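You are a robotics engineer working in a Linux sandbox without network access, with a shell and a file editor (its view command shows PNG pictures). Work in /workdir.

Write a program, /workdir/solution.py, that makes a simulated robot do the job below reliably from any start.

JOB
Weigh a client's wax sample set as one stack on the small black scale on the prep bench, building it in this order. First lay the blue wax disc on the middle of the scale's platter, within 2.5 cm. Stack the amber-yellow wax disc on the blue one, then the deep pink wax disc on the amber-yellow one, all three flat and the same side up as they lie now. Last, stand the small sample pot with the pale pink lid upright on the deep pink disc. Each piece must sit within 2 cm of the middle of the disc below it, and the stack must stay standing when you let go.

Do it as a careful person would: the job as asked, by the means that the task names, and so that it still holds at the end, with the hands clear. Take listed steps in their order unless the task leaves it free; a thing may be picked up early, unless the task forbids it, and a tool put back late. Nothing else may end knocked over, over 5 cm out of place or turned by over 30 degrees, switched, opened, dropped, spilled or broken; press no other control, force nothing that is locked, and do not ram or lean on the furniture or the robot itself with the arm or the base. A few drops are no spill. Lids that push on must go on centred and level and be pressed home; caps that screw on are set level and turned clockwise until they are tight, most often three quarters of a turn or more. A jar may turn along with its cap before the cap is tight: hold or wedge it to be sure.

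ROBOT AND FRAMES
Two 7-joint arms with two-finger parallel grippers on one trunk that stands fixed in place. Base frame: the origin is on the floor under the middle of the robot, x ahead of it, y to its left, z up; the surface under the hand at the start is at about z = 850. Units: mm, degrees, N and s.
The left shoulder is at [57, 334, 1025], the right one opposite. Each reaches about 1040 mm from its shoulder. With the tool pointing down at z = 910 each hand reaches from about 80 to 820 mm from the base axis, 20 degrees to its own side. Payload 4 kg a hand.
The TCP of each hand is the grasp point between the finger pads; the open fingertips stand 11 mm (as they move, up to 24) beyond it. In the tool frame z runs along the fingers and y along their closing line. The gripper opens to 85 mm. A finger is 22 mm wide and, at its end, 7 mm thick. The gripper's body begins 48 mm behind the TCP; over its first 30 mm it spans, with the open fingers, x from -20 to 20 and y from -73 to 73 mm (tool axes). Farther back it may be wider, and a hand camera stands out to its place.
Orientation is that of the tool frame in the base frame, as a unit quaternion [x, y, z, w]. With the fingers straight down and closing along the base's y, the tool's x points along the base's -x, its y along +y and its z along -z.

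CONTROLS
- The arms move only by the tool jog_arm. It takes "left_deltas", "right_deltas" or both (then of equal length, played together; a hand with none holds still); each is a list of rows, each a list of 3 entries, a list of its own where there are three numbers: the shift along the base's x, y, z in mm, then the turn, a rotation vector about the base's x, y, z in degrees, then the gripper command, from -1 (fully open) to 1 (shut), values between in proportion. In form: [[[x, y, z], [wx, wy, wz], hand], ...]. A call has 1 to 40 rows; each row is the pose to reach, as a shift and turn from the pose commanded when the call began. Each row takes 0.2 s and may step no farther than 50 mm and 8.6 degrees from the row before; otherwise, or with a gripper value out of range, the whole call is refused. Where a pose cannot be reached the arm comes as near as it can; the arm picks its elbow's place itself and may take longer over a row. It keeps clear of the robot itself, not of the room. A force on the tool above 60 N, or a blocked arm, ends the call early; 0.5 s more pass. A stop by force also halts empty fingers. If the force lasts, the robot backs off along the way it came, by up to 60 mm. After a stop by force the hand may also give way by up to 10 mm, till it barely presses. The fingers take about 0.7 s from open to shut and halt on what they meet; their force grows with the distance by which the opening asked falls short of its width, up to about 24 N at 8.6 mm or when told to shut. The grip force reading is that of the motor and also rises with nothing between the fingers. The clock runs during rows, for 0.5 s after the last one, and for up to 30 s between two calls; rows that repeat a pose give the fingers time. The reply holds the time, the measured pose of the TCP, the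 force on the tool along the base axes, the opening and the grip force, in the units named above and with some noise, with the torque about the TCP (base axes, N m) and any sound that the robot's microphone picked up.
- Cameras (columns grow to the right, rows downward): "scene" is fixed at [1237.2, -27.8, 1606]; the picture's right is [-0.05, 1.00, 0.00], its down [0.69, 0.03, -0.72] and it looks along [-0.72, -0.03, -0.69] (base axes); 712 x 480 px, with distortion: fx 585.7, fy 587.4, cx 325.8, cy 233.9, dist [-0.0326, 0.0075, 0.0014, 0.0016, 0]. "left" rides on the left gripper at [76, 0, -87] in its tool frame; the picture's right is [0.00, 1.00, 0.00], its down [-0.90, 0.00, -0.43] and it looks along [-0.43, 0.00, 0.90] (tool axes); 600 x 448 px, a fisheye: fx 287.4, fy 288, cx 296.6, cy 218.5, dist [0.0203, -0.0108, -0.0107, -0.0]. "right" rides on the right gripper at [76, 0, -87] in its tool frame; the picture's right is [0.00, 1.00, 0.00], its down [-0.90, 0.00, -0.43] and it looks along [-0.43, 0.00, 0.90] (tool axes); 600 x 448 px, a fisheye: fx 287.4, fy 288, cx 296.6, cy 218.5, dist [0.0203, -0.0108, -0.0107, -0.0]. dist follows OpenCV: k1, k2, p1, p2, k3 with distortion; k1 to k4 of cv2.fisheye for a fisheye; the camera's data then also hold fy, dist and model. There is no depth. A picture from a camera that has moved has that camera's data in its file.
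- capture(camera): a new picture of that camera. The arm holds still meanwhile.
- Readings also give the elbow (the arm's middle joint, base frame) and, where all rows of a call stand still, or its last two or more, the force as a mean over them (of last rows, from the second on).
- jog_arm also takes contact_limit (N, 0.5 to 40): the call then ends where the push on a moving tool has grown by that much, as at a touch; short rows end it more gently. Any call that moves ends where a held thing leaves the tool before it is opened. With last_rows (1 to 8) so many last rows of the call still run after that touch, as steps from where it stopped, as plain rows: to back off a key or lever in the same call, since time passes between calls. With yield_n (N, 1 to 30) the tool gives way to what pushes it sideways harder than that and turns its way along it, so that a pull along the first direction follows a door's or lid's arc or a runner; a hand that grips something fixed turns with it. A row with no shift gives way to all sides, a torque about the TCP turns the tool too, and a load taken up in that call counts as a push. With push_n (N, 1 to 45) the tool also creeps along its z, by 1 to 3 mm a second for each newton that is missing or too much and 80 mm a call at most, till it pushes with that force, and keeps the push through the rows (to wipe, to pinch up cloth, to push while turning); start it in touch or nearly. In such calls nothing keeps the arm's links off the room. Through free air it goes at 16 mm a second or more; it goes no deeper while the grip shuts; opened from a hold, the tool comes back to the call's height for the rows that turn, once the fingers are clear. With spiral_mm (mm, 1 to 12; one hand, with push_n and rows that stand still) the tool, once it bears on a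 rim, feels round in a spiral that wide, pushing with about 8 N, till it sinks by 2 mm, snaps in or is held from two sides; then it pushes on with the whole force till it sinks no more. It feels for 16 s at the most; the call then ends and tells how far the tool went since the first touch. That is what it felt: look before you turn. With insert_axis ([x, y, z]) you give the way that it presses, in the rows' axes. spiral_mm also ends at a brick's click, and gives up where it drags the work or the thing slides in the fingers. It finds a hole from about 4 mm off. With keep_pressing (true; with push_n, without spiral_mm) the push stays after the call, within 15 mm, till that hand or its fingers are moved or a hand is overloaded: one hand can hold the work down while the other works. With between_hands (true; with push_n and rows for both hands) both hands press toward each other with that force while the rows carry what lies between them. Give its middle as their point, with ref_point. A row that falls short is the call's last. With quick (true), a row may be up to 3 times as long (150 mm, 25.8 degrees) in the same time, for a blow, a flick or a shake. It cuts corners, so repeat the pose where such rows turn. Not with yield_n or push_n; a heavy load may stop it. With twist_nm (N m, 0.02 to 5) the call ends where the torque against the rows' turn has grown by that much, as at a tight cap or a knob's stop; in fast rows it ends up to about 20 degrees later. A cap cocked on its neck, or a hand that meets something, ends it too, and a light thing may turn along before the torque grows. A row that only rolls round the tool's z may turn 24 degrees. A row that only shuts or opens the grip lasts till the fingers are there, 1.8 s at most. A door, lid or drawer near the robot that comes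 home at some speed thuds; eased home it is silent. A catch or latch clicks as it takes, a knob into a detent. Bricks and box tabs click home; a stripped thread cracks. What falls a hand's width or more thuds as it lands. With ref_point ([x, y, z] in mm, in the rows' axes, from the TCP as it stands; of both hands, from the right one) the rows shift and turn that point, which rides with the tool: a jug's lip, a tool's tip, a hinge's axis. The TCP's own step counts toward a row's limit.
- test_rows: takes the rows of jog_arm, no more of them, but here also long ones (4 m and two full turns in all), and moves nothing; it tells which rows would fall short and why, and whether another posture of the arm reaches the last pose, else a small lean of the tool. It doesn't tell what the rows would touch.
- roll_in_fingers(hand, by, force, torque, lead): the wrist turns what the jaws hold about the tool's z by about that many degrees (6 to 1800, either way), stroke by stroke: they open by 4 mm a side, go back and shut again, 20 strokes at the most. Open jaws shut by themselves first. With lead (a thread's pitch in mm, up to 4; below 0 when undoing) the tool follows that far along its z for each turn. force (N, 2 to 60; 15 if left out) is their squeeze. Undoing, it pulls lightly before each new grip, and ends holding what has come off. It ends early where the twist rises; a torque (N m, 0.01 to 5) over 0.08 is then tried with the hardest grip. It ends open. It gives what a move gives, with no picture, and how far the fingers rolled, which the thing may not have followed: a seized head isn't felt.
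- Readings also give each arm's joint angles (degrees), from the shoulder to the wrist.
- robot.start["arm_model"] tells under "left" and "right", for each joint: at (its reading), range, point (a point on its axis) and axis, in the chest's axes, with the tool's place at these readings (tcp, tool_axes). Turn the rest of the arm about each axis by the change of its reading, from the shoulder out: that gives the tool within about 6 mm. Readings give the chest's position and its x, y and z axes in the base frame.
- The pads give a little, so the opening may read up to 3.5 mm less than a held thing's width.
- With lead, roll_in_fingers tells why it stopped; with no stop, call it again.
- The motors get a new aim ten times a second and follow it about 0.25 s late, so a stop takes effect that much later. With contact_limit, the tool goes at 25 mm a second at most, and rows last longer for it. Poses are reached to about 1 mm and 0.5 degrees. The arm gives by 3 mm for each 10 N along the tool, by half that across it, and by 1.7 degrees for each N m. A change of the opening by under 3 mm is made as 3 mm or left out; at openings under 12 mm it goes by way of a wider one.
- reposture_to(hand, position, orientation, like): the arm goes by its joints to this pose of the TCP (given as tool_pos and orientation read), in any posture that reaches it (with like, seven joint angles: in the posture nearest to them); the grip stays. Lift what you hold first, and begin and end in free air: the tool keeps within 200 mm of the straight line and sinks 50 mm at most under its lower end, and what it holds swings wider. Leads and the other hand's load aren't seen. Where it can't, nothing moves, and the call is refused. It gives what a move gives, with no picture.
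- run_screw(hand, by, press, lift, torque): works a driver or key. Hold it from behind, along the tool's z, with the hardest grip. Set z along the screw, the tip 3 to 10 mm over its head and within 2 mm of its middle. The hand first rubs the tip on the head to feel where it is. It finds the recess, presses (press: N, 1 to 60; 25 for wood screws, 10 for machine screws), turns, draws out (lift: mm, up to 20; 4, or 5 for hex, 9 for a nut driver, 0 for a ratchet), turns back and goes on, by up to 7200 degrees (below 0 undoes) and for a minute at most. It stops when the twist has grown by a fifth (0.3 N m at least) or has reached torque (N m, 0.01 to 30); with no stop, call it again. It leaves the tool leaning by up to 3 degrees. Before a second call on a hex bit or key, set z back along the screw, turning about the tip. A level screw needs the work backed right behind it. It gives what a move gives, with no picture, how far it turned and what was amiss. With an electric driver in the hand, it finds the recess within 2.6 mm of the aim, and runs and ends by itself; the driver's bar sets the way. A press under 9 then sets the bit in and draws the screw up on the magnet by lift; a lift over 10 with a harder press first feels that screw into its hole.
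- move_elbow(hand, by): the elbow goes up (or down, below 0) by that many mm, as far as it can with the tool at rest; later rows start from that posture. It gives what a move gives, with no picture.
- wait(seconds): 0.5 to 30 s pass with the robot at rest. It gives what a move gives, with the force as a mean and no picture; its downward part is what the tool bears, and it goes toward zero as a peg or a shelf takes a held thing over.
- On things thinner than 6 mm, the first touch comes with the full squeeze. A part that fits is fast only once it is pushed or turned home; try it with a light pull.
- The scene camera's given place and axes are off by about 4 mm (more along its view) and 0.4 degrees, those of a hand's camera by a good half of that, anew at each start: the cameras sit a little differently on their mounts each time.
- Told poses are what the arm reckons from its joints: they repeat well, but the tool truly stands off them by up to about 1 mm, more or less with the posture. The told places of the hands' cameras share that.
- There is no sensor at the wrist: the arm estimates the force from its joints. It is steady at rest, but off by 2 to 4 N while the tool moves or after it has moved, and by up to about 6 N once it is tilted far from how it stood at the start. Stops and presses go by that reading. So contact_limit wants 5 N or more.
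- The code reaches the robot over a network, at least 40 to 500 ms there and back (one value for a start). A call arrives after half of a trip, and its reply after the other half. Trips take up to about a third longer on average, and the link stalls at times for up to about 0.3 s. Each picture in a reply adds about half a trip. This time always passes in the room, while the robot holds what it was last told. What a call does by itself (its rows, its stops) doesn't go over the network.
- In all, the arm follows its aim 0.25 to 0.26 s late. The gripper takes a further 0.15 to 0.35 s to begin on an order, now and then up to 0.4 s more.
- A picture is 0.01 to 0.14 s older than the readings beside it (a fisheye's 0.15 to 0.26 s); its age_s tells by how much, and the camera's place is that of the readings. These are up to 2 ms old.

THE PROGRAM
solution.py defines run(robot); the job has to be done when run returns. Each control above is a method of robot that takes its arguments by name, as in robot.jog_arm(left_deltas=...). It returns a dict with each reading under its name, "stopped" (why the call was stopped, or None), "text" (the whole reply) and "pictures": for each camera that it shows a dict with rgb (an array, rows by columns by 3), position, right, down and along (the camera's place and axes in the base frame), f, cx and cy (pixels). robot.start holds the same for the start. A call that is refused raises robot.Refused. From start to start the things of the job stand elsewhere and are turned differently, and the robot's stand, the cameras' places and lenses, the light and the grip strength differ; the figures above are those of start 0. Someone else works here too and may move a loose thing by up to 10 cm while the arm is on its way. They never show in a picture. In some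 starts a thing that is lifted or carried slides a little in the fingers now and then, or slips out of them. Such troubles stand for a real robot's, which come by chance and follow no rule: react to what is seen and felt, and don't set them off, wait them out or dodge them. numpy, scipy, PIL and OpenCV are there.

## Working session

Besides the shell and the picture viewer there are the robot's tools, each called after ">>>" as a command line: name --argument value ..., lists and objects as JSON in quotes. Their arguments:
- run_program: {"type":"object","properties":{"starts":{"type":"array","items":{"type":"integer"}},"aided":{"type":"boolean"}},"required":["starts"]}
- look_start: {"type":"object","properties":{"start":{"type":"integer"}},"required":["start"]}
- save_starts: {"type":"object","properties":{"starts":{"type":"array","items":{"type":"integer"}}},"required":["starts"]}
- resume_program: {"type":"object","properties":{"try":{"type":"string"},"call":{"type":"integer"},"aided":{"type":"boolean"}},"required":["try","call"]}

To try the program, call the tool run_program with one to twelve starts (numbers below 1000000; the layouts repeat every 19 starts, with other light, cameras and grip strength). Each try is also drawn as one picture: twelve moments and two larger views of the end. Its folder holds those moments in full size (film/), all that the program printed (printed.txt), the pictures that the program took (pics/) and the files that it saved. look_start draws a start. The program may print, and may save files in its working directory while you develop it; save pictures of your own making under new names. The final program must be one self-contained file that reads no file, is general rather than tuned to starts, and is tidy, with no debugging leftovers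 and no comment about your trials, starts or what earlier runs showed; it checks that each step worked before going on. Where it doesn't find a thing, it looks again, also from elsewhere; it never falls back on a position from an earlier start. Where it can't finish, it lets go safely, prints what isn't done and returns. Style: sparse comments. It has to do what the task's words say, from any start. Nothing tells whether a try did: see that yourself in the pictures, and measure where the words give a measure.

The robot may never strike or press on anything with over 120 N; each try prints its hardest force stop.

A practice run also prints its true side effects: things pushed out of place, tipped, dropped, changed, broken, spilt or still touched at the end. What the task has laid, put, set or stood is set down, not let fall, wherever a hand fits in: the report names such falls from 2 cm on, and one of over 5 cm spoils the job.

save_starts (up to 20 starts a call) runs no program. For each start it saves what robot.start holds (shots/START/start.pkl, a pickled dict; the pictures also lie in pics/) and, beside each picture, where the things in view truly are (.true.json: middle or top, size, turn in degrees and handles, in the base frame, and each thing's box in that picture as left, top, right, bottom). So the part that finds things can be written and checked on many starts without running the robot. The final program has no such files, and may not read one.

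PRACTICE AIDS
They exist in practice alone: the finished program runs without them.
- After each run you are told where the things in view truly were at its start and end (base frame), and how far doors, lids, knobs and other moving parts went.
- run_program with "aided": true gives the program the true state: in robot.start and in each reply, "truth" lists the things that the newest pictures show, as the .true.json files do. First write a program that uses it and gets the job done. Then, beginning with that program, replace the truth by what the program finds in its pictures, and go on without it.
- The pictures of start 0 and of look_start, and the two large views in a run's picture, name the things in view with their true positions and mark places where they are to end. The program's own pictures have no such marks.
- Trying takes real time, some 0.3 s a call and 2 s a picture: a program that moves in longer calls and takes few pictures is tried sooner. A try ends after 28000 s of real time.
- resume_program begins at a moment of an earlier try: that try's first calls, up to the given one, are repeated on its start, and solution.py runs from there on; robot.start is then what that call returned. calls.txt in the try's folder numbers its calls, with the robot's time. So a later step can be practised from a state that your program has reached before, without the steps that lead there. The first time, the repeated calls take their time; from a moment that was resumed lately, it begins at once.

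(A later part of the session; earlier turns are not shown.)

```bash
cd /workdir && ls runs/008_start9; head -30 runs/008_start9/calls.txt | cut -c1-250; for s in 9 18 2; do echo == $s; sed 's/azul.*\(rose[^ ]* [^ ]* [^ ]*\) .*/\1/' runs/008_start$s/trace.txt | cut -c1-190 | awk '/survey/ && /PIC/ {n++} n==4' ; done
```

```text
calls.txt
film
film.png
log.pkl
pics
printed.txt
solution.py
trace.txt
1 6.3 s jog_arm
2 12.8 s jog_arm
3 16.9 s reposture_to
4 17.3 s capture
5 21.2 s jog_arm
6 21.6 s capture
7 25.4 s jog_arm
8 25.8 s capture
9 29.9 s jog_arm
10 30.2 s capture
11 32.5 s jog_arm
12 32.8 s capture
13 34.3 s jog_arm
14 36.6 s jog_arm
15 38.3 s jog_arm
16 38.6 s capture
17 40.2 s jog_arm
18 40.6 s capture
19 42.8 s jog_arm
20 43.2 s capture
21 45.8 s jog_arm
22 46.1 s capture
23 48.1 s jog_arm
24 49.8 s jog_arm
25 50.2 s capture
26 52.5 s jog_arm
27 52.9 s capture
28 55.5 s jog_arm
29 60.3 s jog_arm
30 61.4 s jog_arm
== 9
   PIC 19 scene locate_piece>leads>overviews>survey rose[565.0, 171.0, 858.0]t0
116.1 r locate_piece>look>hover>travel 15 [524.7, 117.1, 982.6] 85.1 [0.8, 0.0, -2.9] [26, 33, -29, 86, 29, 38, -22]  
   PIC 20 right locate_piece>look rose[565.0, 171.0, 858.0]t0
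118.8 r pick>hover>travel 1 [520.5, 127.4, 981.4] 85.1 [1.4, -0.7, -2.6] [27, 34, -29, 85, 29, 37, -22]  
120.7 r pick 4 [563.4, 169.3, 907.7] 54.8 [1.8, -0.5, -2.5] [31, 45, -25, 77, 32, 33, -22]  
   PIC 21 right pick rose[565.0, 171.0, 858.0]t0
123.5 r pick 7 [563.3, 168.6, 876.4] 54.8 [1.3, 0.1, -1.9] [32, 47, -23, 80, 35, 28, -26]  
   PIC 22 right pick rose[565.0, 171.0, 858.0]t0
125.9 r pick>set_jaws 2 [563.5, 168.4, 876.9] 36.3 [1.9, 0.4, -0.9] [32, 47, -23, 80, 35, 28, -26]  
131.1 r put_on_stack>carry 21 [762.7, -142.2, 911.5] 36.0 [0.9, -0.1, -1.6] [4, 46, -21, 72, 27, 35, -18]  
   PIC 23 right put_on_stack>check_hold rose[765.0, -142.0, 894.0]t1
133.8 r put_on_stack>carry 6 [762.4, -219.8, 925.3] 36.0 [2.4, 0.7, -3.7] [-4, 44, -22, 76, 27, 34, -18]  
   PIC 24 right put_on_stack>check_hold rose[766.0, -220.0, 907.0]t1
136.8 r put_on_stack 7 [807.8, -270.3, 951.1] 36.0 [0.5, -0.5, -3.1] [-8, 48, -26, 63, 24, 44, -9]  
141.0 r put_on_stack>set_down 40 [808.2, -270.8, 939.7] 36.0 [0.7, 0.1, 0.8] [-8, 48, -25, 64, 24, 42, -9] stopped in row 16 (right hand): the force on the tool changed by as much as was ask
142.1 r put_on_stack>set_down 1 [807.7, -270.5, 940.2] 36.0 [1.0, -0.9, -0.9] [-8, 48, -25, 64, 24, 42, -9]  
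144.0 r put_on_stack>set_down>release>set_jaws 2 [807.7, -270.5, 940.2] 54.8 [0.2, 0.0, -1.8] [-8, 48, -25, 64, 24, 41, -9]  
146.3 r put_on_stack>set_down>release>withdraw 7 [748.4, -279.3, 1045.3] 54.8 [1.8, -0.1, -2.8] [-12, 36, -28, 68, 20, 50, -7]  
148.0 r locate_piece>look>hover>travel 1 [748.8, -277.7, 1046.1] 85.1 [1.3, -0.4, -2.6] [-10, 35, -26, 68, 21, 50, -12]  
   PIC 25 right locate_piece>look rose[811.0, -270.0, 922.0]t0
152.2 r locate_piece>leads>overviews>survey>rest>travel 12 [330.0, -399.4, 1119.6] 85.1 [1.0, 0.6, -1.0] [-39, -5, -22, 97, -1, 87, 17]  
== 18
   PIC 16 scene locate_piece>leads>overviews>survey rose[513.0, 458.0, 858.0]t0
104.0 r locate_piece>look>hover>travel 22 [486.3, 401.5, 980.4] 85.1 [-0.3, 0.7, -0.2] [45, 56, -38, 56, 52, 33, -29]  
   PIC 17 right locate_piece>look rose[513.0, 458.0, 858.0]t0
106.3 r pick>hover>travel 1 [477.1, 399.0, 979.5] 85.1 [0.4, 0.3, 1.2] [45, 54, -36, 59, 53, 32, -31]  
108.6 r pick 4 [508.5, 450.8, 908.0] 55.3 [0.1, 1.2, 0.4] [50, 68, -36, 42, 52, 33, -24]  
   PIC 18 right pick rose[513.0, 458.0, 858.0]t0
111.0 r pick 7 [508.4, 450.3, 874.3] 55.3 [0.8, -1.3, 2.5] [50, 69, -34, 44, 53, 30, -27]  
   PIC 19 right pick rose[513.0, 458.0, 858.0]t0
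113.5 r pick>set_jaws 2 [507.8, 450.0, 874.7] 37.3 [0.9, 0.4, 2.8] [49, 69, -34, 44, 53, 29, -26]  
121.3 r put_on_stack>carry 35 [807.1, -91.1, 902.7] 37.3 [-2.5, -0.9, 0.0] [7, 50, -19, 79, 60, 13, -50]  
   PIC 20 right put_on_stack>check_hold rose[816.0, -89.0, 886.0]t1
123.6 r put_on_stack>carry 6 [808.5, -172.4, 920.6] 37.3 [-1.3, -1.9, 0.8] [2, 46, -16, 83, 58, 11, -50]  
   PIC 21 right put_on_stack>check_hold rose[817.0, -170.0, 904.0]t1
126.2 r put_on_stack 7 [852.3, -222.2, 950.2] 37.3 [-2.5, -0.4, -0.3] [-11, 51, -34, 72, 54, 22, -32]  
130.9 r put_on_stack>set_down 40 [852.6, -221.3, 937.1] 37.3 [-2.1, -0.9, 1.5] [-10, 51, -32, 73, 54, 19, -34] stopped in row 20 (right hand): the force on the tool changed by as much as was
131.7 r put_on_stack>set_down 1 [852.1, -221.5, 937.8] 37.3 [-1.5, -0.7, -0.7] [-10, 52, -33, 72, 54, 21, -32]  
133.2 r put_on_stack>set_down>release>set_jaws 2 [852.1, -221.6, 937.8] 54.7 [-1.3, -0.9, -1.7] [-10, 52, -33, 72, 54, 21, -32]  
135.3 r put_on_stack>set_down>release>withdraw 7 [793.7, -234.7, 1043.0] 54.7 [-0.2, -0.3, -0.1] [-17, 39, -41, 79, 46, 28, -27]  
136.8 r locate_piece>look>hover>travel 3 [796.0, -226.7, 1045.6] 84.8 [-2.0, -1.8, -0.5] [-9, 47, -43, 53, 39, 61, -18]  
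   PIC 22 right locate_piece>look rose[861.0, -220.0, 922.0]t0
140.8 r locate_piece>leads>overviews>survey>rest>travel 14 [329.7, -399.9, 1120.0] 84.8 [-0.6, 1.8, 0.3] [-72, -7, -49, 97, -5, 87, 24]  
144.6 r locate_piece>leads>overviews>survey>rest>reposture reposture_to [330.1, -399.8, 1120.3] 84.8 [-0.7, 2.0, 0.7] [-6, -5, 8, 98, 1, 87, 14]  
== 2
   PIC 16 scene locate_piece>leads>overviews>survey rose[485.0, 372.0, 858.0]t0
100.5 r locate_piece>look>hover>travel 20 [460.1, 317.6, 980.7] 85.2 [-1.7, 1.2, 2.7] [43, 51, -40, 56, 41, 54, -21]  
   PIC 17 right locate_piece>look rose[485.0, 372.0, 858.0]t0
101.8 r pick>hover>travel 1 [452.8, 318.7, 981.6] 85.2 [-1.1, 0.7, 2.4] [42, 51, -41, 57, 41, 53, -20]  
103.2 r pick 4 [483.8, 371.8, 909.1] 55.2 [-1.4, -0.3, 3.0] [47, 63, -38, 44, 42, 52, -17]  
   PIC 18 right pick rose[485.0, 372.0, 858.0]t0
105.6 r pick 7 [482.6, 370.3, 875.7] 55.2 [0.4, 0.8, 1.6] [47, 65, -38, 46, 45, 49, -20]  
   PIC 19 right pick rose[485.0, 372.0, 858.0]t0
107.2 r pick>set_jaws 2 [483.2, 370.3, 875.9] 39.7 [-0.1, 1.5, 1.6] [47, 65, -38, 46, 45, 49, -20]  
113.8 r put_on_stack>carry 29 [761.3, -39.4, 904.0] 39.1 [-2.2, 1.1, 1.0] [8, 53, -33, 64, 40, 41, -24]  
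   PIC 20 right put_on_stack>check_hold rose[764.0, -39.0, 886.0]t0
115.9 r put_on_stack>carry 6 [760.7, -119.4, 929.0] 39.1 [-1.1, -0.2, -0.4] [0, 48, -33, 70, 37, 41, -23]  
   PIC 21 right put_on_stack>check_hold rose[763.0, -120.0, 911.0]t1
118.1 r put_on_stack 7 [804.3, -172.2, 954.4] 39.1 [0.0, 1.1, -0.7] [-4, 51, -35, 60, 34, 47, -13]  
122.4 r put_on_stack>set_down 40 [804.1, -171.8, 939.5] 39.1 [0.9, 0.1, 3.7] [-5, 52, -36, 61, 36, 45, -14] stopped in row 18 (right hand): the force on the tool changed by as much as was as
123.2 r put_on_stack>set_down 1 [804.1, -171.7, 940.1] 39.1 [0.8, 0.1, 2.4] [-4, 52, -36, 60, 36, 46, -14]  
124.6 r put_on_stack>set_down>release>set_jaws 2 [804.1, -171.6, 940.8] 54.9 [0.6, 0.4, 2.1] [-4, 52, -36, 60, 36, 46, -14]  
126.7 r put_on_stack>set_down>release>withdraw 7 [747.0, -189.2, 1045.4] 54.9 [-0.3, -0.1, 1.3] [-10, 40, -40, 65, 30, 53, -11]  
128.1 r locate_piece>look>hover>travel 1 [745.2, -182.9, 1046.4] 84.9 [-2.5, 0.2, 1.4] [-6, 39, -37, 66, 32, 53, -18]  
   PIC 22 right locate_piece>look rose[806.0, -171.0, 922.0]t0
131.7 r locate_piece>leads>overviews>survey>rest>travel 13 [329.7, -400.0, 1119.7] 84.9 [-3.9, -1.3, 1.1] [-53, -5, -34, 97, -3, 88, 19]  
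```

View /workdir/runs/008_start9/film.png

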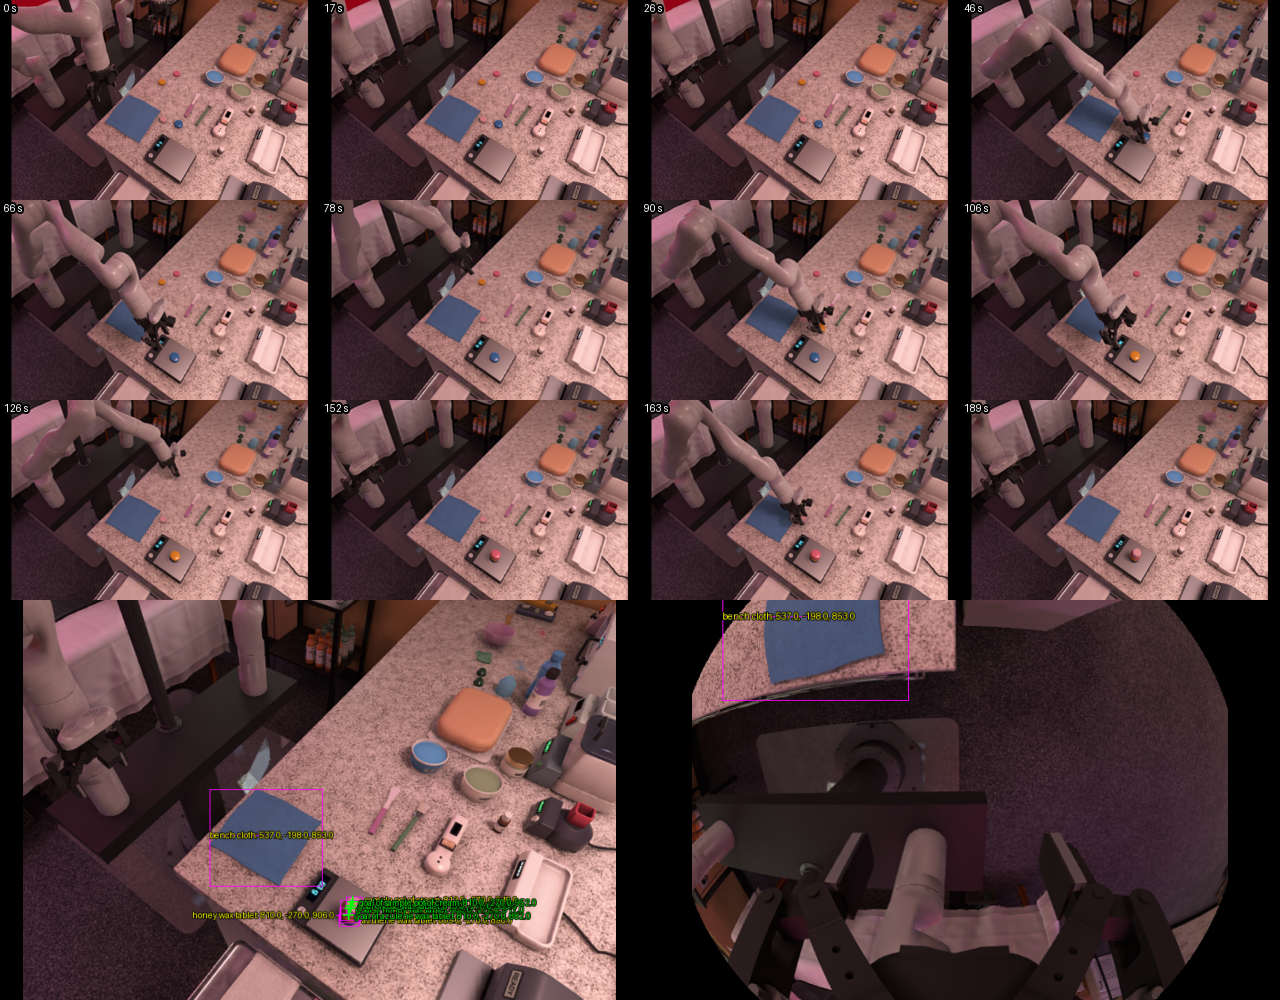

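```bash
cd /workdir && grep -h "pick>set_jaws" runs/007*/trace.txt runs/008*/trace.txt | awk '{print $1,$2,$7,$8}' | tr '\n' ';'; echo; for s in 2 9 12 16 18; do echo -n "$s: "; grep "pick>set_jaws" runs/008_start$s/trace.txt | awk '{printf "%s z%s w%s | ", $2,$7,$8}'; echo; done; for s in 1 2 12; do echo == $s; grep -B1 -A1 "lifted" runs/006_start$s/trace.txt | cut -c1-100 | grep -v '^--' | head -30; done
cd dev; cat > t5.py <<'EOF'
import pickle,cv2,numpy as np
o=[]
for s,ids in ((9,(22,23,25)),(18,(19,20,22)),(2,(19,20,22))):
    L=pickle.load(open(f'/workdir/runs/008_start{s}/log.pkl','rb')); r=[]
    for i in ids:
        im=L[i]['pic']['rgb']; h,w=im.shape[:2]
        r.append(cv2.resize(im[int(h*.3):int(h*.75),int(w*.3):int(w*.7)],(540,450),interpolation=cv2.INTER_CUBIC))
    o.append(np.hstack(r))
cv2.imwrite('a.png',np.vstack(o)[:,:,::-1])
EOF
python3 t5.py
```

```text
34.2 r 876.6] 39.9;82.0 r 876.8] 39.9;118.3 r 876.2] 39.3;156.8 r 877.9] 30.3;47.6 r 875.9] 40.5;82.0 r 877.2] 39.2;116.0 r 876.1] 39.6;130.0 r 875.6] 39.6;166.3 r 875.8] 30.8;36.6 r 876.2] 39.7;55.2 r 876.8] 39.7;74.0 r 876.7] 39.7;92.0 r 876.7] 39.7;133.5 r 875.7] 40.3;152.2 r 876.5] 40.0;171.4 r 876.9] 39.2;214.2 r 875.2] 36.5;262.7 r 876.6] 30.7;36.0 r 876.2] 39.6;73.6 r 877.3] 39.2;113.5 r 874.7] 37.3;157.4 r 877.8] 30.4;35.5 r 876.6] 40.3;71.8 r 876.2] 40.0;107.2 r 875.9] 39.7;145.2 r 877.8] 30.7;48.1 r 876.4] 39.9;85.4 r 877.5] 39.3;125.9 r 876.9] 36.3;165.4 r 877.9] 30.4;
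2: r z876.6] w40.3 | r z876.2] w40.0 | r z875.9] w39.7 | r z877.8] w30.7 | 
9: r z876.4] w39.9 | r z877.5] w39.3 | r z876.9] w36.3 | r z877.9] w30.4 | 
12: r z875.9] w40.5 | r z877.2] w39.2 | r z876.1] w39.6 | r z875.6] w39.6 | r z875.8] w30.8 | 
16: r z876.2] w39.7 | r z876.8] w39.7 | r z876.7] w39.7 | r z876.7] w39.7 | r z875.7] w40.3 | r z876.5] w40.0 | r z876.9] w39.2 | r z875.2] w36.5 | r z876.6] w30.7 | 
18: r z876.2] w39.6 | r z877.3] w39.2 | r z874.7] w37.3 | r z877.8] w30.4 | 
== 1
right 27.4 None [723.2 -59.2 899.3] 40.3 25.1 [0.9, 0.0, -0.4] [43.7, 48.5, 41.4, 78.2, -52.0, 39.2,
    lifted azulene wax tablet [728.0, -57.0, 883.0] 0 [  4.8   2.2 -16.3]
right 28.6 None [699.9 -90.  905.7] 40.3 24.7 [-0.2, 0.4, -0.4] [51.1, 47.5, 49.9, 84.5, -49.3, 37.4
right 61.7 None [462.9 170.1 903. ] 40.0 24.9 [-1.8, 1.5, -1.1] [71.0, 37.7, 32.0, 94.7, -46.2, 27.9
    lifted honey wax tablet [467.0, 175.0, 886.0] 0 [  4.1   4.9 -17. ]
right 65.4 None [700.  -89.7 904.3] 40.0 24.7 [-1.9, 0.2, -1.1] [49.9, 46.8, 47.7, 84.6, -48.1, 36.4
right 94.1 None [434.2 223.8 901.8] 39.7 24.4 [-1.2, 0.9, -1.0] [74.3, 40.5, 30.8, 88.8, -42.2, 30.1
    lifted rose wax tablet [437.0, 227.0, 885.0] 0 [  2.8   3.2 -16.8]
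right 98.2 None [700.4 -90.3 905.1] 39.7 24.7 [-2.1, 0.8, -1.2] [49.3, 46.2, 46.1, 84.7, -45.7, 35.3
right 125.2 None [566.9  29.1 904.9] 30.7 24.9 [-0.8, 0.7, -1.2] [55.6, 35.2, 31.3, 98.7, -45.7, 25.
    lifted sample pot of cream [571.0, 32.0, 887.0] 0 [  4.1   2.9 -17.9]
right 127.4 None [700.4 -89.7 904.3] 30.7 24.7 [-0.3, -0.3, -1.2] [49.0, 46.3, 45.7, 84.2, -45.0, 35
== 2
right 24.5 None [466.8  60.  903.8] 40.0 29.9 [-1.3, -0.9, 1.2] [68.1, 29.6, 34.3, 110.7, -55.0, 20.
    lifted azulene wax tablet [471.0, 64.0, 886.0] 0 [  4.2   4.  -17.8]
right 27.6 None [699.5 -39.3 904.2] 40.0 30.2 [-1.7, 0.7, 1.1] [54.2, 50.4, 51.8, 80.0, -51.4, 40.6,
left 71.8 None [659.8 407.3 902.8] 40.9 29.6 [1.4, 0.4, -0.9] [-13.2, 31.8, -8.4, 101.2, 15.2, 17.7,
    lifted honey wax tablet [664.0, 408.0, 886.0] 0 [  4.2   0.7 -16.8]
left 75.3 None [478.  153.8 886.3] 40.9 29.4 [1.7, -1.0, -1.4] [5.7, 20.1, -16.6, 129.1, 18.9, 2.1, 
right 103.1 None [495.9  87.6 903.3] 40.0 29.8 [-2.8, 0.5, 1.1] [66.3, 34.0, 34.0, 102.2, -49.9, 25.
    lifted honey wax tablet [500.0, 92.0, 886.0] 0 [  4.1   4.4 -17.3]
right 106.0 None [699.8 -39.9 905.4] 40.0 30.3 [-0.3, 0.6, 0.1] [53.8, 49.5, 50.0, 80.4, -49.2, 38.8
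right 134.3 None [482.8 367.1 903.4] 39.7 30.3 [-2.4, 0.6, 0.4] [71.3, 60.5, 38.5, 47.5, -43.3, 51.6
    lifted rose wax tablet [485.0, 372.0, 886.0] 0 [  2.2   4.9 -17.4]
right 138.8 None [699.5 -39.3 905.5] 39.7 30.1 [-0.2, -0.4, 0.4] [53.0, 49.0, 48.2, 80.3, -47.1, 38.
right 166.7 None [603.3 242.2 905.4] 30.7 29.4 [-0.1, 0.3, 1.4] [61.2, 56.3, 37.6, 56.9, -43.5, 47.3
    lifted sample pot of cream [607.0, 246.0, 888.0] 0 [  3.7   3.8 -17.4]
right 170.0 None [699.4 -39.4 905.3] 30.7 29.6 [-1.1, 0.8, 2.1] [52.0, 48.3, 46.5, 80.4, -46.3, 37.5
== 12
left 31.7 None [713.7 312.4 904.6] 38.4 21.6 [1.0, -1.3, 0.0] [166.9, -50.3, 134.0, 79.3, 70.1, 64.9
    lifted azulene wax tablet [718.0, 316.0, 884.0] 2 [  4.3   3.6 -20.6]
left 34.8 None [478.3 153.5 886.5] 38.4 21.2 [0.9, 0.5, 2.2] [149.3, -33.3, 115.2, 131.2, 91.6, 25.9
right 60.8 None [498.6  84.5 903.9] 39.6 24.0 [-0.1, 0.3, -0.6] [73.4, 37.2, 46.5, 102.5, -61.2, 31.
    lifted azulene wax tablet [502.0, 89.0, 886.0] 0 [  3.4   4.5 -17.9]
right 64.0 None [750.4 -40.  904.5] 36.4 18.7 [0.3, 0.8, 0.3] [51.0, 57.8, 58.8, 68.9, -58.3, 48.8, 
right 89.6 None [594.8 238.5 903.2] 40.0 24.2 [0.8, 0.6, -0.2] [65.6, 57.6, 47.3, 59.7, -53.5, 49.8,
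    lifted honey wax tablet [598.0, 243.0, 885.0] 0 [  3.2   4.5 -18.2]
right 92.8 None [749.1 -39.2 905.8] 40.0 24.1 [0.5, 0.1, -0.2] [50.4, 56.6, 56.0, 69.0, -55.3, 47.1,
right 119.2 None [515.1 247.4 902.6] 39.6 23.1 [0.9, 0.4, 1.0] [72.9, 51.1, 43.6, 73.2, -52.5, 42.5,
    lifted rose wax tablet [517.0, 251.0, 884.0] 0 [  1.9   3.6 -18.6]
right 123.6 None [751.1 -39.9 906.7] 39.6 24.1 [0.7, 0.2, 1.2] [49.6, 56.6, 55.3, 67.7, -53.6, 47.9,
left 173.0 None [860.  238.8 903.6] 30.8 23.8 [1.3, -0.7, 0.4] [21.9, 68.8, 36.4, 25.2, -11.3, 69.9,
    lifted sample pot of cream [864.0, 242.0, 886.0] 0 [  4.    3.2 -17.6]
left 177.1 None [477.6 152.7 887.3] 30.4 23.3 [0.6, -0.7, 0.0] [8.8, 19.6, -13.4, 129.4, 1.7, 1.6, 7
right 204.6 None [495.2  87.4 905.7] 30.8 23.1 [1.5, 0.7, 0.4] [69.5, 34.8, 39.0, 102.5, -54.5, 27.6
    lifted sample pot of cream [499.0, 92.0, 888.0] 0 [  3.8   4.6 -17.7]
right 207.6 None [750.3 -40.9 903.6] 30.8 23.8 [0.7, -0.5, 0.1] [48.9, 55.7, 52.7, 68.9, -52.3, 45.7
```

View /workdir/dev/a.png

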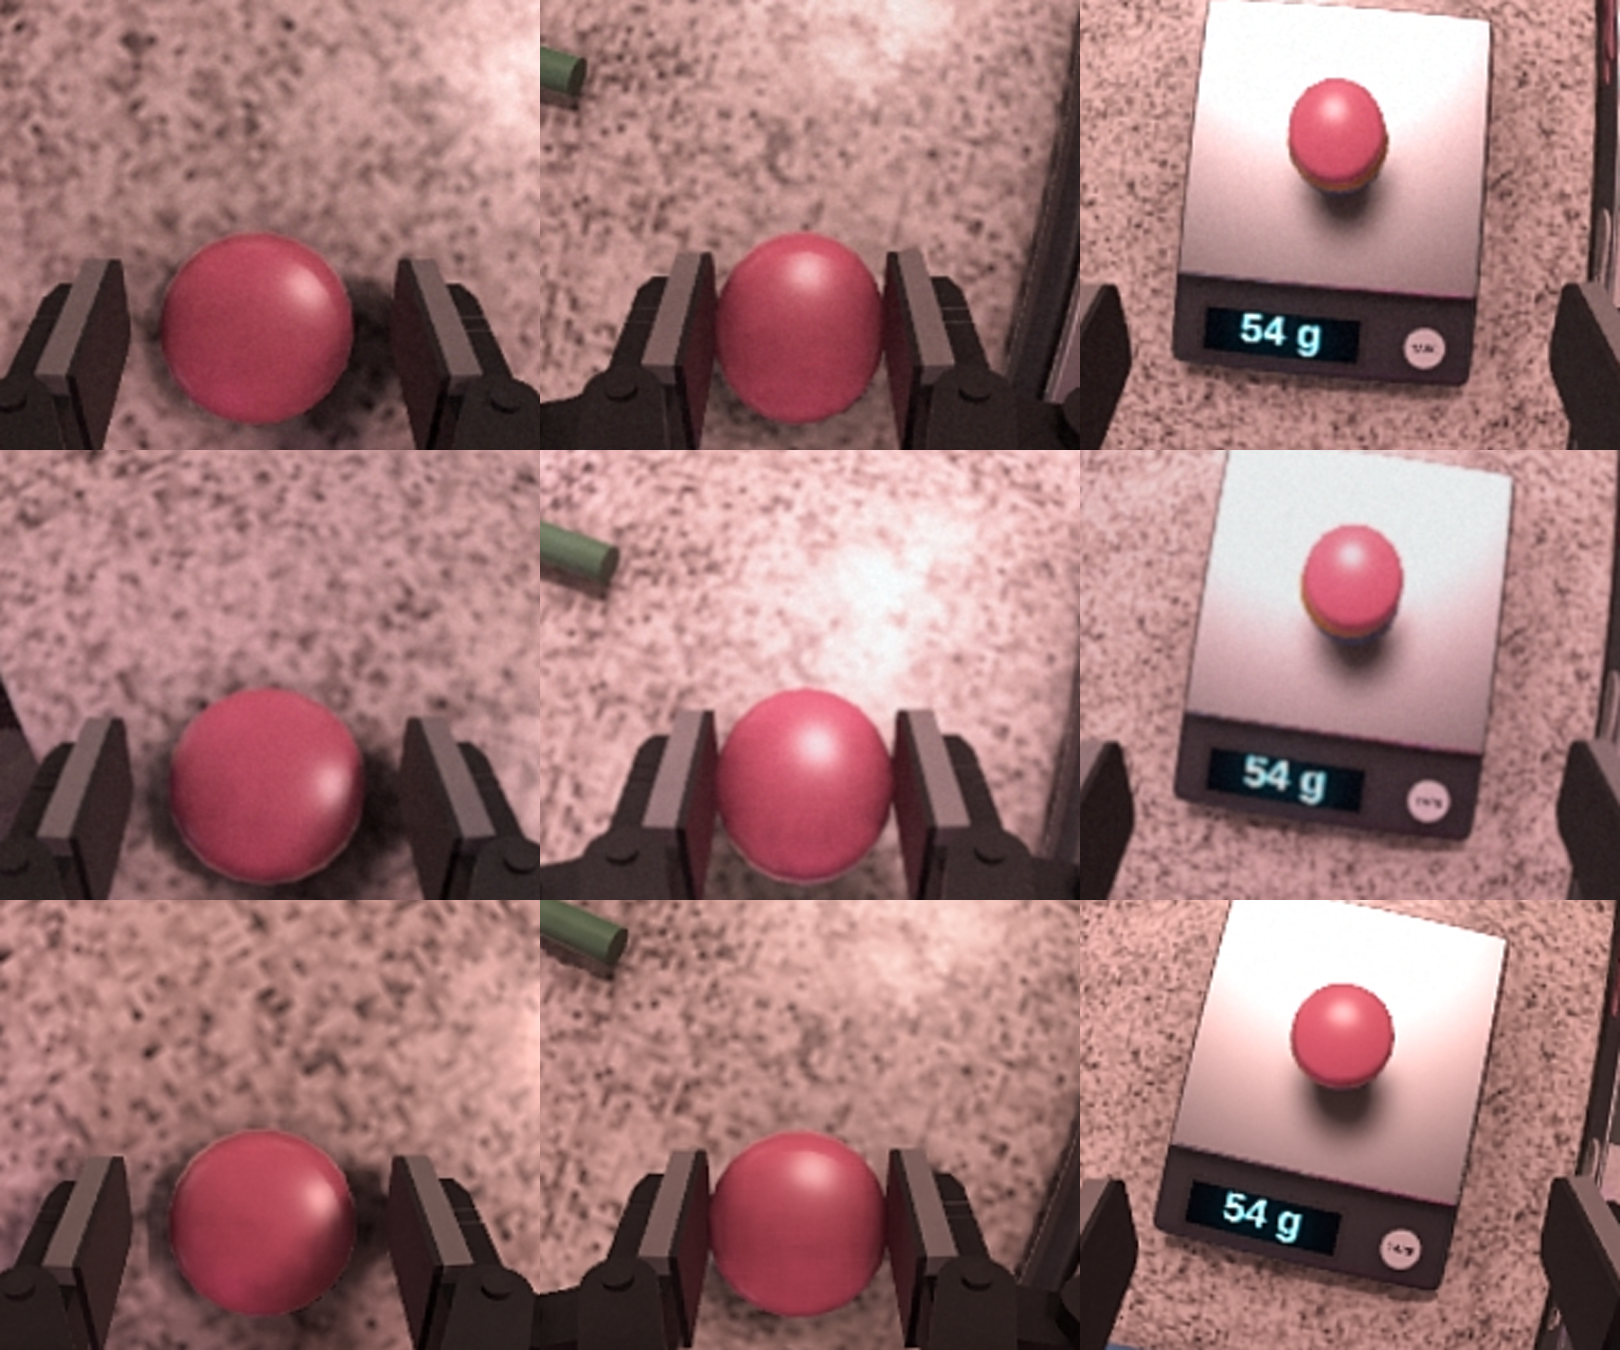

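```bash
cd /workdir && grep -n -E " 12[0-9]\.[0-9] s" runs/008_start9/calls.txt; grep -n -E " 11[0-4]\.[0-9] s" runs/008_start18/calls.txt; grep -n -E " 21[0-5]\.[0-9] s" runs/008_start16/calls.txt
cat > solution.py <<'EOF'
def run(robot):
    def jaws(ws):
        r = robot.jog_arm(right_deltas=[[[0,0,0],[0,0,0],1-2*w/85] for w in ws])
        print(ws[-1], r['time_s'], r['right_opening'], r['right_grip_force'], r['right_ft_force'], [l for l in r['text'].split('\n') if 'sound' in l])
        return r
    for w in (42, 41, 40, 39, 38, 37, 36, 34, 32, 29, 26):
        robot.jog_arm(right_deltas=[[[0,0,0],[0,0,0],1-2*(w+4)/85]] if w > 39 else [[[0,0,0],[0,0,0],1-2*44/85]])
        r = jaws([w, w])
    print(r['text'])
EOF
```

```text
61:61 120.7 s jog_arm
62:62 121.0 s capture
63:63 123.5 s jog_arm
64:64 124.0 s capture
65:65 125.9 s jog_arm
55:55 111.0 s jog_arm
56:56 111.2 s capture
57:57 113.5 s jog_arm
112:112 211.1 s jog_arm
113:113 211.5 s capture
114:114 214.2 s jog_arm
```

>>> resume_program --try "008_start9" --call 64 --aided true

```text
start 9: the program ran to its end; ended at 162 s after 22 calls; force stops 0; side effects: rose wax tablet broken; rose wax tablet is still touched; picture: runs/009_start9/film.png
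truly, at the start (base frame, mm): azulene wax tablet middle [740.0, -109.0, 858.0], turned -140.0 degrees; bench scale pan top [810.0, -270.0, 883.0], turned -90.0 degrees; honey wax tablet middle [531.0, 67.0, 858.0], turned 4.0 degrees; rose wax tablet middle [565.0, 171.0, 858.0], turned -176.0 degrees; sample pot of cream middle [669.0, -133.0, 859.0], turned -78.0 degrees; bench cloth middle [537.0, -198.0, 853.0], its own corners [[647.0, -291.0, 853.0], [632.0, -94.0, 854.0], [434.0, -108.0, 853.0], [449.0, -305.0, 853.0]], 100% lying open; bench scale tare button middle [724.0, -316.0, 875.0], slid to -0.0 (shut 0.0, open 3.0); bench scale middle [793.0, -270.0, 861.0], turned -90.0 degrees; bench scale platter middle [812.0, -270.0, 881.0], slid to 0.4 (shut 0.0, open 6.0); open tub of contact gel middle [760.0, 240.0, 875.0], turned -90.0 degrees; prep bench end stack top drawer middle [617.0, -139.0, 698.0], slid to 0.0 (shut 0.0, open 343.0); gel spatula middle [740.0, 30.0, 855.0], turned 94.0 degrees
truly, at the end (base frame, mm): azulene wax tablet middle [809.0, -270.0, 890.0], turned -151.0 degrees; bench scale pan top [810.0, -270.0, 882.0], turned -90.0 degrees; honey wax tablet middle [810.0, -270.0, 906.0], turned -27.0 degrees; rose wax tablet middle [566.0, 171.0, 858.0], turned -177.0 degrees; sample pot of cream middle [669.0, -133.0, 859.0], turned -78.0 degrees; open tub of contact gel middle [760.0, 240.0, 875.0], turned -90.0 degrees; gel spatula middle [740.0, 30.0, 855.0], turned 94.0 degrees; prep bench second-row stack top drawer middle [617.0, 322.0, 698.0], slid to -0.0 (shut 0.0, open 343.0); clay brush middle [815.0, 20.0, 856.0], turned 87.0 degrees; open tub of clay mask middle [910.0, 230.0, 875.0], turned -90.0 degrees; prep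 bench end stack top drawer middle [617.0, -139.0, 698.0], slid to 0.0 (shut 0.0, open 343.0); bench cloth middle [537.0, -198.0, 853.0], its own corners [[647.0, -291.0, 853.0], [632.0, -94.0, 854.0], [434.0, -108.0, 853.0], [449.0, -305.0, 853.0]], 100% lying open; cordless firming wand middle [910.0, 21.0, 866.0], turned -90.0 degrees; cordless firming wand power switch middle [910.0, 8.0, 882.0], turned to -7.0 degrees (shut -7.0, open 7.0); practice belly pad middle [810.0, 460.0, 880.0], turned -90.0 degrees; prep bench second-row stack second drawer middle [617.0, 322.0, 521.0], slid to 0.0 (shut 0.0, open 343.0)
truly, parts that move: bench scale tare button slides from 0 (shut) to 3 (open) mm: -0 at the start, -0 to -0 on the way, -0 at the end; bench scale platter slides from 0 (shut) to 6 (open) mm: 0.4 at the start, 0.4 to 1.7 on the way, 0.6 at the end; prep bench end stack top drawer slides from 0 (shut) to 343 (open) mm: 0 at the start, 0 to 0 on the way, 0 at the end; cordless firming wand power switch turns from -7 (shut) to 7 (open) degrees: -7 at the start, -7 to -7 on the way, -7 at the end; label printer print button slides from 0 (shut) to 3 (open) mm: -0 at the start, -0 to -0 on the way, -0 at the end; prep bench second-row stack top drawer slides from 0 (shut) to 343 (open) mm: -0 at the start, -0 to -0 on the way, -0 at the end; prep bench end stack second drawer slides from 0 (shut) to 343 (open) mm: 0 at the start, 0 to 0 on the way, 0 at the end; prep bench second-row stack second drawer slides from 0 (shut) to 343 (open) mm: 0 at the start, 0 to 0 on the way, 0 at the end
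42 127.3 41.9 0.0 [1.6, 0.2, -1.8] []
41 130.8 40.9 0.0 [1.4, 0.3, -1.7] []
40 133.7 40.3 0.8 [1.3, 0.5, -1.8] []
39 137.0 39.9 2.3 [1.4, 0.2, -1.9] []
38 140.2 39.9 5.8 [1.6, 0.1, -2.0] []
37 143.3 39.9 6.5 [1.6, 0.2, -2.1] []
36 146.5 39.9 14.8 [1.6, 0.2, -2.0] []
34 149.7 39.6 22.1 [1.6, 0.2, -2.0] []
32 153.9 38.9 22.5 [1.7, 0.1, -1.9] []
29 158.1 37.0 33.0 [1.8, 0.1, -2.1] []
26 161.3 36.3 33.7 [1.8, 0.0, -2.1] []
time_s: 161.3
left_tool_pos: [329.7, 559.7, 1149.9]
left_orientation: [1.0, 0.0, -0.002, -0.002]
left_ft_force: [-0.5, 0.4, 0.3]
left_mean force: [-0.54, 0.42, 0.3]
left_moment: [-0.08, -0.04, -0.04]
left_opening: 85.1
left_grip_force: 0.2
left_joint angles: [-31.3, 5.3, 10.3, 81.9, -0.7, 92.9, 41.6]
left_elbow: [90.9, 356.1, 1443.9]
right_tool_pos: [563.4, 168.3, 876.3]
right_orientation: [0.892, 0.369, 0.241, -0.099]
right_ft_force: [1.8, 0.0, -2.1]
right_mean force: [1.78, -0.04, -2.1]
right_moment: [0.31, 0.15, 0.21]
right_opening: 36.3
right_grip_force: 33.7
right_joint angles: [32.0, 47.1, -23.0, 79.9, 35.3, 28.5, -26.0]
right_elbow: [322.9, -172.1, 1313.0]
right joints allow a turn about the tool's z of: [220.0, -220.0]
chest position: [-0.1, -0.1, 1024.8]
chest axes: [[1.0, 0.0, 0.0], [0.0, 1.0, 0.0], [0.0, 0.0, 1.0]]
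```

```bash
cd /workdir && cat > solution.py <<'EOF'
def run(robot):
    row = [[[0,0,0],[0,0,0],1]]*3
    r = robot.jog_arm(right_deltas=row, left_deltas=row)
    print('shut', r['right_opening'], r['right_grip_force'], r['left_opening'], r['left_grip_force'])
EOF
```

```text
(no output)
```

>>> run_program --starts '[0,2,9,16,18]' --aided true

```text
start 0: the program ran to its end; ended at 2 s after 1 calls; force stops 0; side effects: none; picture: runs/010_start0/film.png
truly, at the start (base frame, mm): azulene wax tablet middle [522.0, 136.0, 858.0], turned -109.0 degrees; bench scale pan top [810.0, -270.0, 883.0], turned -90.0 degrees; honey wax tablet middle [529.0, 38.0, 858.0], turned -104.0 degrees; rose wax tablet middle [439.0, 129.0, 858.0], turned -6.0 degrees; sample pot of cream middle [622.0, 188.0, 859.0], turned -109.0 degrees; bench cloth middle [537.0, -198.0, 853.0], its own corners [[647.0, -291.0, 853.0], [632.0, -94.0, 854.0], [434.0, -108.0, 853.0], [449.0, -305.0, 853.0]], 100% lying open; open tub of contact gel middle [760.0, 240.0, 875.0], turned -90.0 degrees; prep bench second-row stack top drawer middle [617.0, 322.0, 698.0], slid to -0.0 (shut 0.0, open 343.0); bench scale tare button middle [724.0, -316.0, 875.0], slid to -0.0 (shut 0.0, open 3.0); practice belly pad middle [810.0, 460.0, 880.0], turned -90.0 degrees; gel spatula middle [740.0, 30.0, 855.0], turned 94.0 degrees
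truly, at the end (base frame, mm): azulene wax tablet middle [522.0, 136.0, 858.0], turned -109.0 degrees; bench scale pan top [810.0, -270.0, 883.0], turned -90.0 degrees; honey wax tablet middle [529.0, 38.0, 858.0], turned -104.0 degrees; rose wax tablet middle [439.0, 129.0, 858.0], turned -6.0 degrees; sample pot of cream middle [622.0, 188.0, 859.0], turned -109.0 degrees; bench cloth middle [537.0, -198.0, 853.0], its own corners [[647.0, -291.0, 853.0], [632.0, -94.0, 854.0], [434.0, -108.0, 853.0], [449.0, -305.0, 853.0]], 100% lying open; open tub of contact gel middle [760.0, 240.0, 875.0], turned -90.0 degrees; prep bench second-row stack top drawer middle [617.0, 322.0, 698.0], slid to -0.0 (shut 0.0, open 343.0); bench scale tare button middle [724.0, -316.0, 875.0], slid to -0.0 (shut 0.0, open 3.0); practice belly pad middle [810.0, 460.0, 880.0], turned -90.0 degrees; gel spatula middle [740.0, 30.0, 855.0], turned 94.0 degrees
truly, parts that move: prep bench second-row stack top drawer slides from 0 (shut) to 343 (open) mm: -0 at the start, -0 to -0 on the way, -0 at the end; bench scale tare button slides from 0 (shut) to 3 (open) mm: -0 at the start, -0 to -0 on the way, -0 at the end
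shut 0.0 19.6 0.0 19.2

start 2: the program ran to its end; ended at 3 s after 1 calls; force stops 0; side effects: none; picture: runs/010_start2/film.png
truly, at the start (base frame, mm): azulene wax tablet middle [471.0, 64.0, 858.0], turned 97.0 degrees; bench scale pan top [810.0, -170.0, 883.0], turned -90.0 degrees; honey wax tablet middle [640.0, 317.0, 858.0], turned -54.0 degrees; rose wax tablet middle [485.0, 372.0, 858.0], turned 34.0 degrees; sample pot of cream middle [606.0, 246.0, 859.0], turned 49.0 degrees; bench cloth middle [537.0, -98.0, 853.0], its own corners [[647.0, -191.0, 853.0], [632.0, 6.0, 854.0], [434.0, -8.0, 853.0], [449.0, -205.0, 853.0]], 100% lying open; bench scale tare button middle [724.0, -216.0, 875.0], slid to -0.0 (shut 0.0, open 3.0); bench scale middle [793.0, -170.0, 861.0], turned -90.0 degrees; gel spatula middle [740.0, 130.0, 855.0], turned 94.0 degrees; bench scale platter middle [812.0, -170.0, 881.0], slid to 0.4 (shut 0.0, open 6.0); open tub of contact gel middle [760.0, 340.0, 875.0], turned -90.0 degrees; prep bench end stack top drawer middle [617.0, -39.0, 698.0], slid to 0.0 (shut 0.0, open 343.0)
truly, at the end (base frame, mm): azulene wax tablet middle [471.0, 64.0, 858.0], turned 97.0 degrees; bench scale pan top [810.0, -170.0, 883.0], turned -90.0 degrees; honey wax tablet middle [640.0, 317.0, 858.0], turned -54.0 degrees; rose wax tablet middle [485.0, 372.0, 858.0], turned 34.0 degrees; sample pot of cream middle [606.0, 246.0, 859.0], turned 49.0 degrees; bench cloth middle [537.0, -98.0, 853.0], its own corners [[647.0, -191.0, 853.0], [632.0, 6.0, 854.0], [434.0, -8.0, 853.0], [449.0, -205.0, 853.0]], 100% lying open; bench scale tare button middle [724.0, -216.0, 875.0], slid to -0.0 (shut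 0.0, open 3.0); bench scale middle [793.0, -170.0, 861.0], turned -90.0 degrees; gel spatula middle [740.0, 130.0, 855.0], turned 94.0 degrees; bench scale platter middle [812.0, -170.0, 881.0], slid to 0.4 (shut 0.0, open 6.0); open tub of contact gel middle [760.0, 340.0, 875.0], turned -90.0 degrees; prep bench end stack top drawer middle [617.0, -39.0, 698.0], slid to 0.0 (shut 0.0, open 343.0)
truly, parts that move: bench scale tare button slides from 0 (shut) to 3 (open) mm: -0 at the start, -0 to -0 on the way, -0 at the end; bench scale platter slides from 0 (shut) to 6 (open) mm: 0.4 at the start, 0.4 to 0.4 on the way, 0.4 at the end; prep bench end stack top drawer slides from 0 (shut) to 343 (open) mm: 0 at the start, 0 to 0 on the way, 0 at the end
shut 0.0 24.4 0.0 23.8

start 9: the program ran to its end; ended at 3 s after 1 calls; force stops 0; side effects: none; picture: runs/010_start9/film.png
truly, at the start (base frame, mm): azulene wax tablet middle [740.0, -109.0, 858.0], turned -140.0 degrees; bench scale pan top [810.0, -270.0, 883.0], turned -90.0 degrees; honey wax tablet middle [531.0, 67.0, 858.0], turned 4.0 degrees; rose wax tablet middle [565.0, 171.0, 858.0], turned -176.0 degrees; sample pot of cream middle [669.0, -133.0, 859.0], turned -78.0 degrees; bench cloth middle [537.0, -198.0, 853.0], its own corners [[647.0, -291.0, 853.0], [632.0, -94.0, 854.0], [434.0, -108.0, 853.0], [449.0, -305.0, 853.0]], 100% lying open; bench scale tare button middle [724.0, -316.0, 875.0], slid to -0.0 (shut 0.0, open 3.0); bench scale middle [793.0, -270.0, 861.0], turned -90.0 degrees; bench scale platter middle [812.0, -270.0, 881.0], slid to 0.4 (shut 0.0, open 6.0); open tub of contact gel middle [760.0, 240.0, 875.0], turned -90.0 degrees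; prep bench end stack top drawer middle [617.0, -139.0, 698.0], slid to 0.0 (shut 0.0, open 343.0); gel spatula middle [740.0, 30.0, 855.0], turned 94.0 degrees
truly, at the end (base frame, mm): azulene wax tablet middle [740.0, -109.0, 858.0], turned -140.0 degrees; bench scale pan top [810.0, -270.0, 883.0], turned -90.0 degrees; honey wax tablet middle [531.0, 67.0, 858.0], turned 4.0 degrees; rose wax tablet middle [565.0, 171.0, 858.0], turned -176.0 degrees; sample pot of cream middle [669.0, -133.0, 859.0], turned -78.0 degrees; bench cloth middle [537.0, -198.0, 853.0], its own corners [[647.0, -291.0, 853.0], [632.0, -94.0, 854.0], [434.0, -108.0, 853.0], [449.0, -305.0, 853.0]], 100% lying open; bench scale tare button middle [724.0, -316.0, 875.0], slid to -0.0 (shut 0.0, open 3.0); bench scale middle [793.0, -270.0, 861.0], turned -90.0 degrees; bench scale platter middle [812.0, -270.0, 881.0], slid to 0.4 (shut 0.0, open 6.0); open tub of contact gel middle [760.0, 240.0, 875.0], turned -90.0 degrees; prep bench end stack top drawer middle [617.0, -139.0, 698.0], slid to 0.0 (shut 0.0, open 343.0); gel spatula middle [740.0, 30.0, 855.0], turned 94.0 degrees
truly, parts that move: bench scale tare button slides from 0 (shut) to 3 (open) mm: -0 at the start, -0 to -0 on the way, -0 at the end; bench scale platter slides from 0 (shut) to 6 (open) mm: 0.4 at the start, 0.4 to 0.4 on the way, 0.4 at the end; prep bench end stack top drawer slides from 0 (shut) to 343 (open) mm: 0 at the start, 0 to 0 on the way, 0 at the end
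shut 0.0 27.9 0.0 30.8

start 16: the program ran to its end; ended at 2 s after 1 calls; force stops 0; side effects: none; picture: runs/010_start16/film.png
truly, at the start (base frame, mm): azulene wax tablet middle [521.0, 143.0, 858.0], turned 134.0 degrees; bench scale pan top [810.0, -170.0, 883.0], turned -90.0 degrees; honey wax tablet middle [658.0, 227.0, 858.0], turned 122.0 degrees; rose wax tablet middle [608.0, 410.0, 858.0], turned -124.0 degrees; sample pot of cream middle [853.0, -36.0, 859.0], turned 171.0 degrees; bench cloth middle [537.0, -98.0, 853.0], its own corners [[647.0, -191.0, 853.0], [632.0, 6.0, 854.0], [434.0, -8.0, 853.0], [449.0, -205.0, 853.0]], 100% lying open; bench scale tare button middle [724.0, -216.0, 875.0], slid to -0.0 (shut 0.0, open 3.0); bench scale middle [793.0, -170.0, 861.0], turned -90.0 degrees; bench scale platter middle [812.0, -170.0, 881.0], slid to 0.4 (shut 0.0, open 6.0); prep bench end stack top drawer middle [617.0, -39.0, 698.0], slid to 0.0 (shut 0.0, open 343.0); gel spatula middle [740.0, 130.0, 855.0], turned 94.0 degrees
truly, at the end (base frame, mm): azulene wax tablet middle [521.0, 143.0, 858.0], turned 134.0 degrees; bench scale pan top [810.0, -170.0, 883.0], turned -90.0 degrees; honey wax tablet middle [658.0, 227.0, 858.0], turned 122.0 degrees; rose wax tablet middle [608.0, 410.0, 858.0], turned -124.0 degrees; sample pot of cream middle [853.0, -36.0, 859.0], turned 171.0 degrees; bench cloth middle [537.0, -98.0, 853.0], its own corners [[647.0, -191.0, 853.0], [632.0, 6.0, 854.0], [434.0, -8.0, 853.0], [449.0, -205.0, 853.0]], 100% lying open; bench scale tare button middle [724.0, -216.0, 875.0], slid to -0.0 (shut 0.0, open 3.0); bench scale middle [793.0, -170.0, 861.0], turned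 -90.0 degrees; bench scale platter middle [812.0, -170.0, 881.0], slid to 0.4 (shut 0.0, open 6.0); prep bench end stack top drawer middle [617.0, -39.0, 698.0], slid to 0.0 (shut 0.0, open 343.0); gel spatula middle [740.0, 130.0, 855.0], turned 94.0 degrees
truly, parts that move: bench scale tare button slides from 0 (shut) to 3 (open) mm: -0 at the start, -0 to -0 on the way, -0 at the end; bench scale platter slides from 0 (shut) to 6 (open) mm: 0.4 at the start, 0.4 to 0.4 on the way, 0.4 at the end; prep bench end stack top drawer slides from 0 (shut) to 343 (open) mm: 0 at the start, 0 to 0 on the way, 0 at the end
shut 0.0 34.8 0.0 34.1

start 18: the program ran to its end; ended at 2 s after 1 calls; force stops 0; side effects: none; picture: runs/010_start18/film.png
truly, at the start (base frame, mm): azulene wax tablet middle [518.0, 204.0, 858.0], turned 170.0 degrees; bench scale pan top [860.0, -220.0, 883.0], turned -90.0 degrees; honey wax tablet middle [703.0, 10.0, 858.0], turned -70.0 degrees; rose wax tablet middle [513.0, 458.0, 858.0], turned -31.0 degrees; sample pot of cream middle [688.0, 233.0, 859.0], turned 53.0 degrees; bench cloth middle [587.0, -148.0, 853.0], its own corners [[697.0, -241.0, 853.0], [682.0, -44.0, 854.0], [484.0, -58.0, 853.0], [499.0, -255.0, 853.0]], 100% lying open; open tub of contact gel middle [810.0, 290.0, 875.0], turned -90.0 degrees; prep bench second-row stack top drawer middle [667.0, 372.0, 698.0], slid to -0.0 (shut 0.0, open 343.0); bench scale tare button middle [774.0, -266.0, 875.0], slid to -0.0 (shut 0.0, open 3.0); prep bench end stack top drawer middle [667.0, -89.0, 698.0], slid to 0.0 (shut 0.0, open 343.0); practice belly pad middle [860.0, 510.0, 880.0], turned -90.0 degrees; gel spatula middle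 [790.0, 80.0, 855.0], turned 94.0 degrees
truly, at the end (base frame, mm): azulene wax tablet middle [518.0, 204.0, 858.0], turned 170.0 degrees; bench scale pan top [860.0, -220.0, 883.0], turned -90.0 degrees; honey wax tablet middle [703.0, 10.0, 858.0], turned -70.0 degrees; rose wax tablet middle [513.0, 458.0, 858.0], turned -31.0 degrees; sample pot of cream middle [688.0, 233.0, 859.0], turned 53.0 degrees; bench cloth middle [587.0, -148.0, 853.0], its own corners [[697.0, -241.0, 853.0], [682.0, -44.0, 854.0], [484.0, -58.0, 853.0], [499.0, -255.0, 853.0]], 100% lying open; open tub of contact gel middle [810.0, 290.0, 875.0], turned -90.0 degrees; prep bench second-row stack top drawer middle [667.0, 372.0, 698.0], slid to -0.0 (shut 0.0, open 343.0); bench scale tare button middle [774.0, -266.0, 875.0], slid to -0.0 (shut 0.0, open 3.0); prep bench end stack top drawer middle [667.0, -89.0, 698.0], slid to 0.0 (shut 0.0, open 343.0); practice belly pad middle [860.0, 510.0, 880.0], turned -90.0 degrees; gel spatula middle [790.0, 80.0, 855.0], turned 94.0 degrees
truly, parts that move: prep bench second-row stack top drawer slides from 0 (shut) to 343 (open) mm: -0 at the start, -0 to -0 on the way, -0 at the end; bench scale tare button slides from 0 (shut) to 3 (open) mm: -0 at the start, -0 to -0 on the way, -0 at the end; prep bench end stack top drawer slides from 0 (shut) to 343 (open) mm: 0 at the start, 0 to 0 on the way, 0 at the end
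shut 0.0 24.2 0.0 26.3
```

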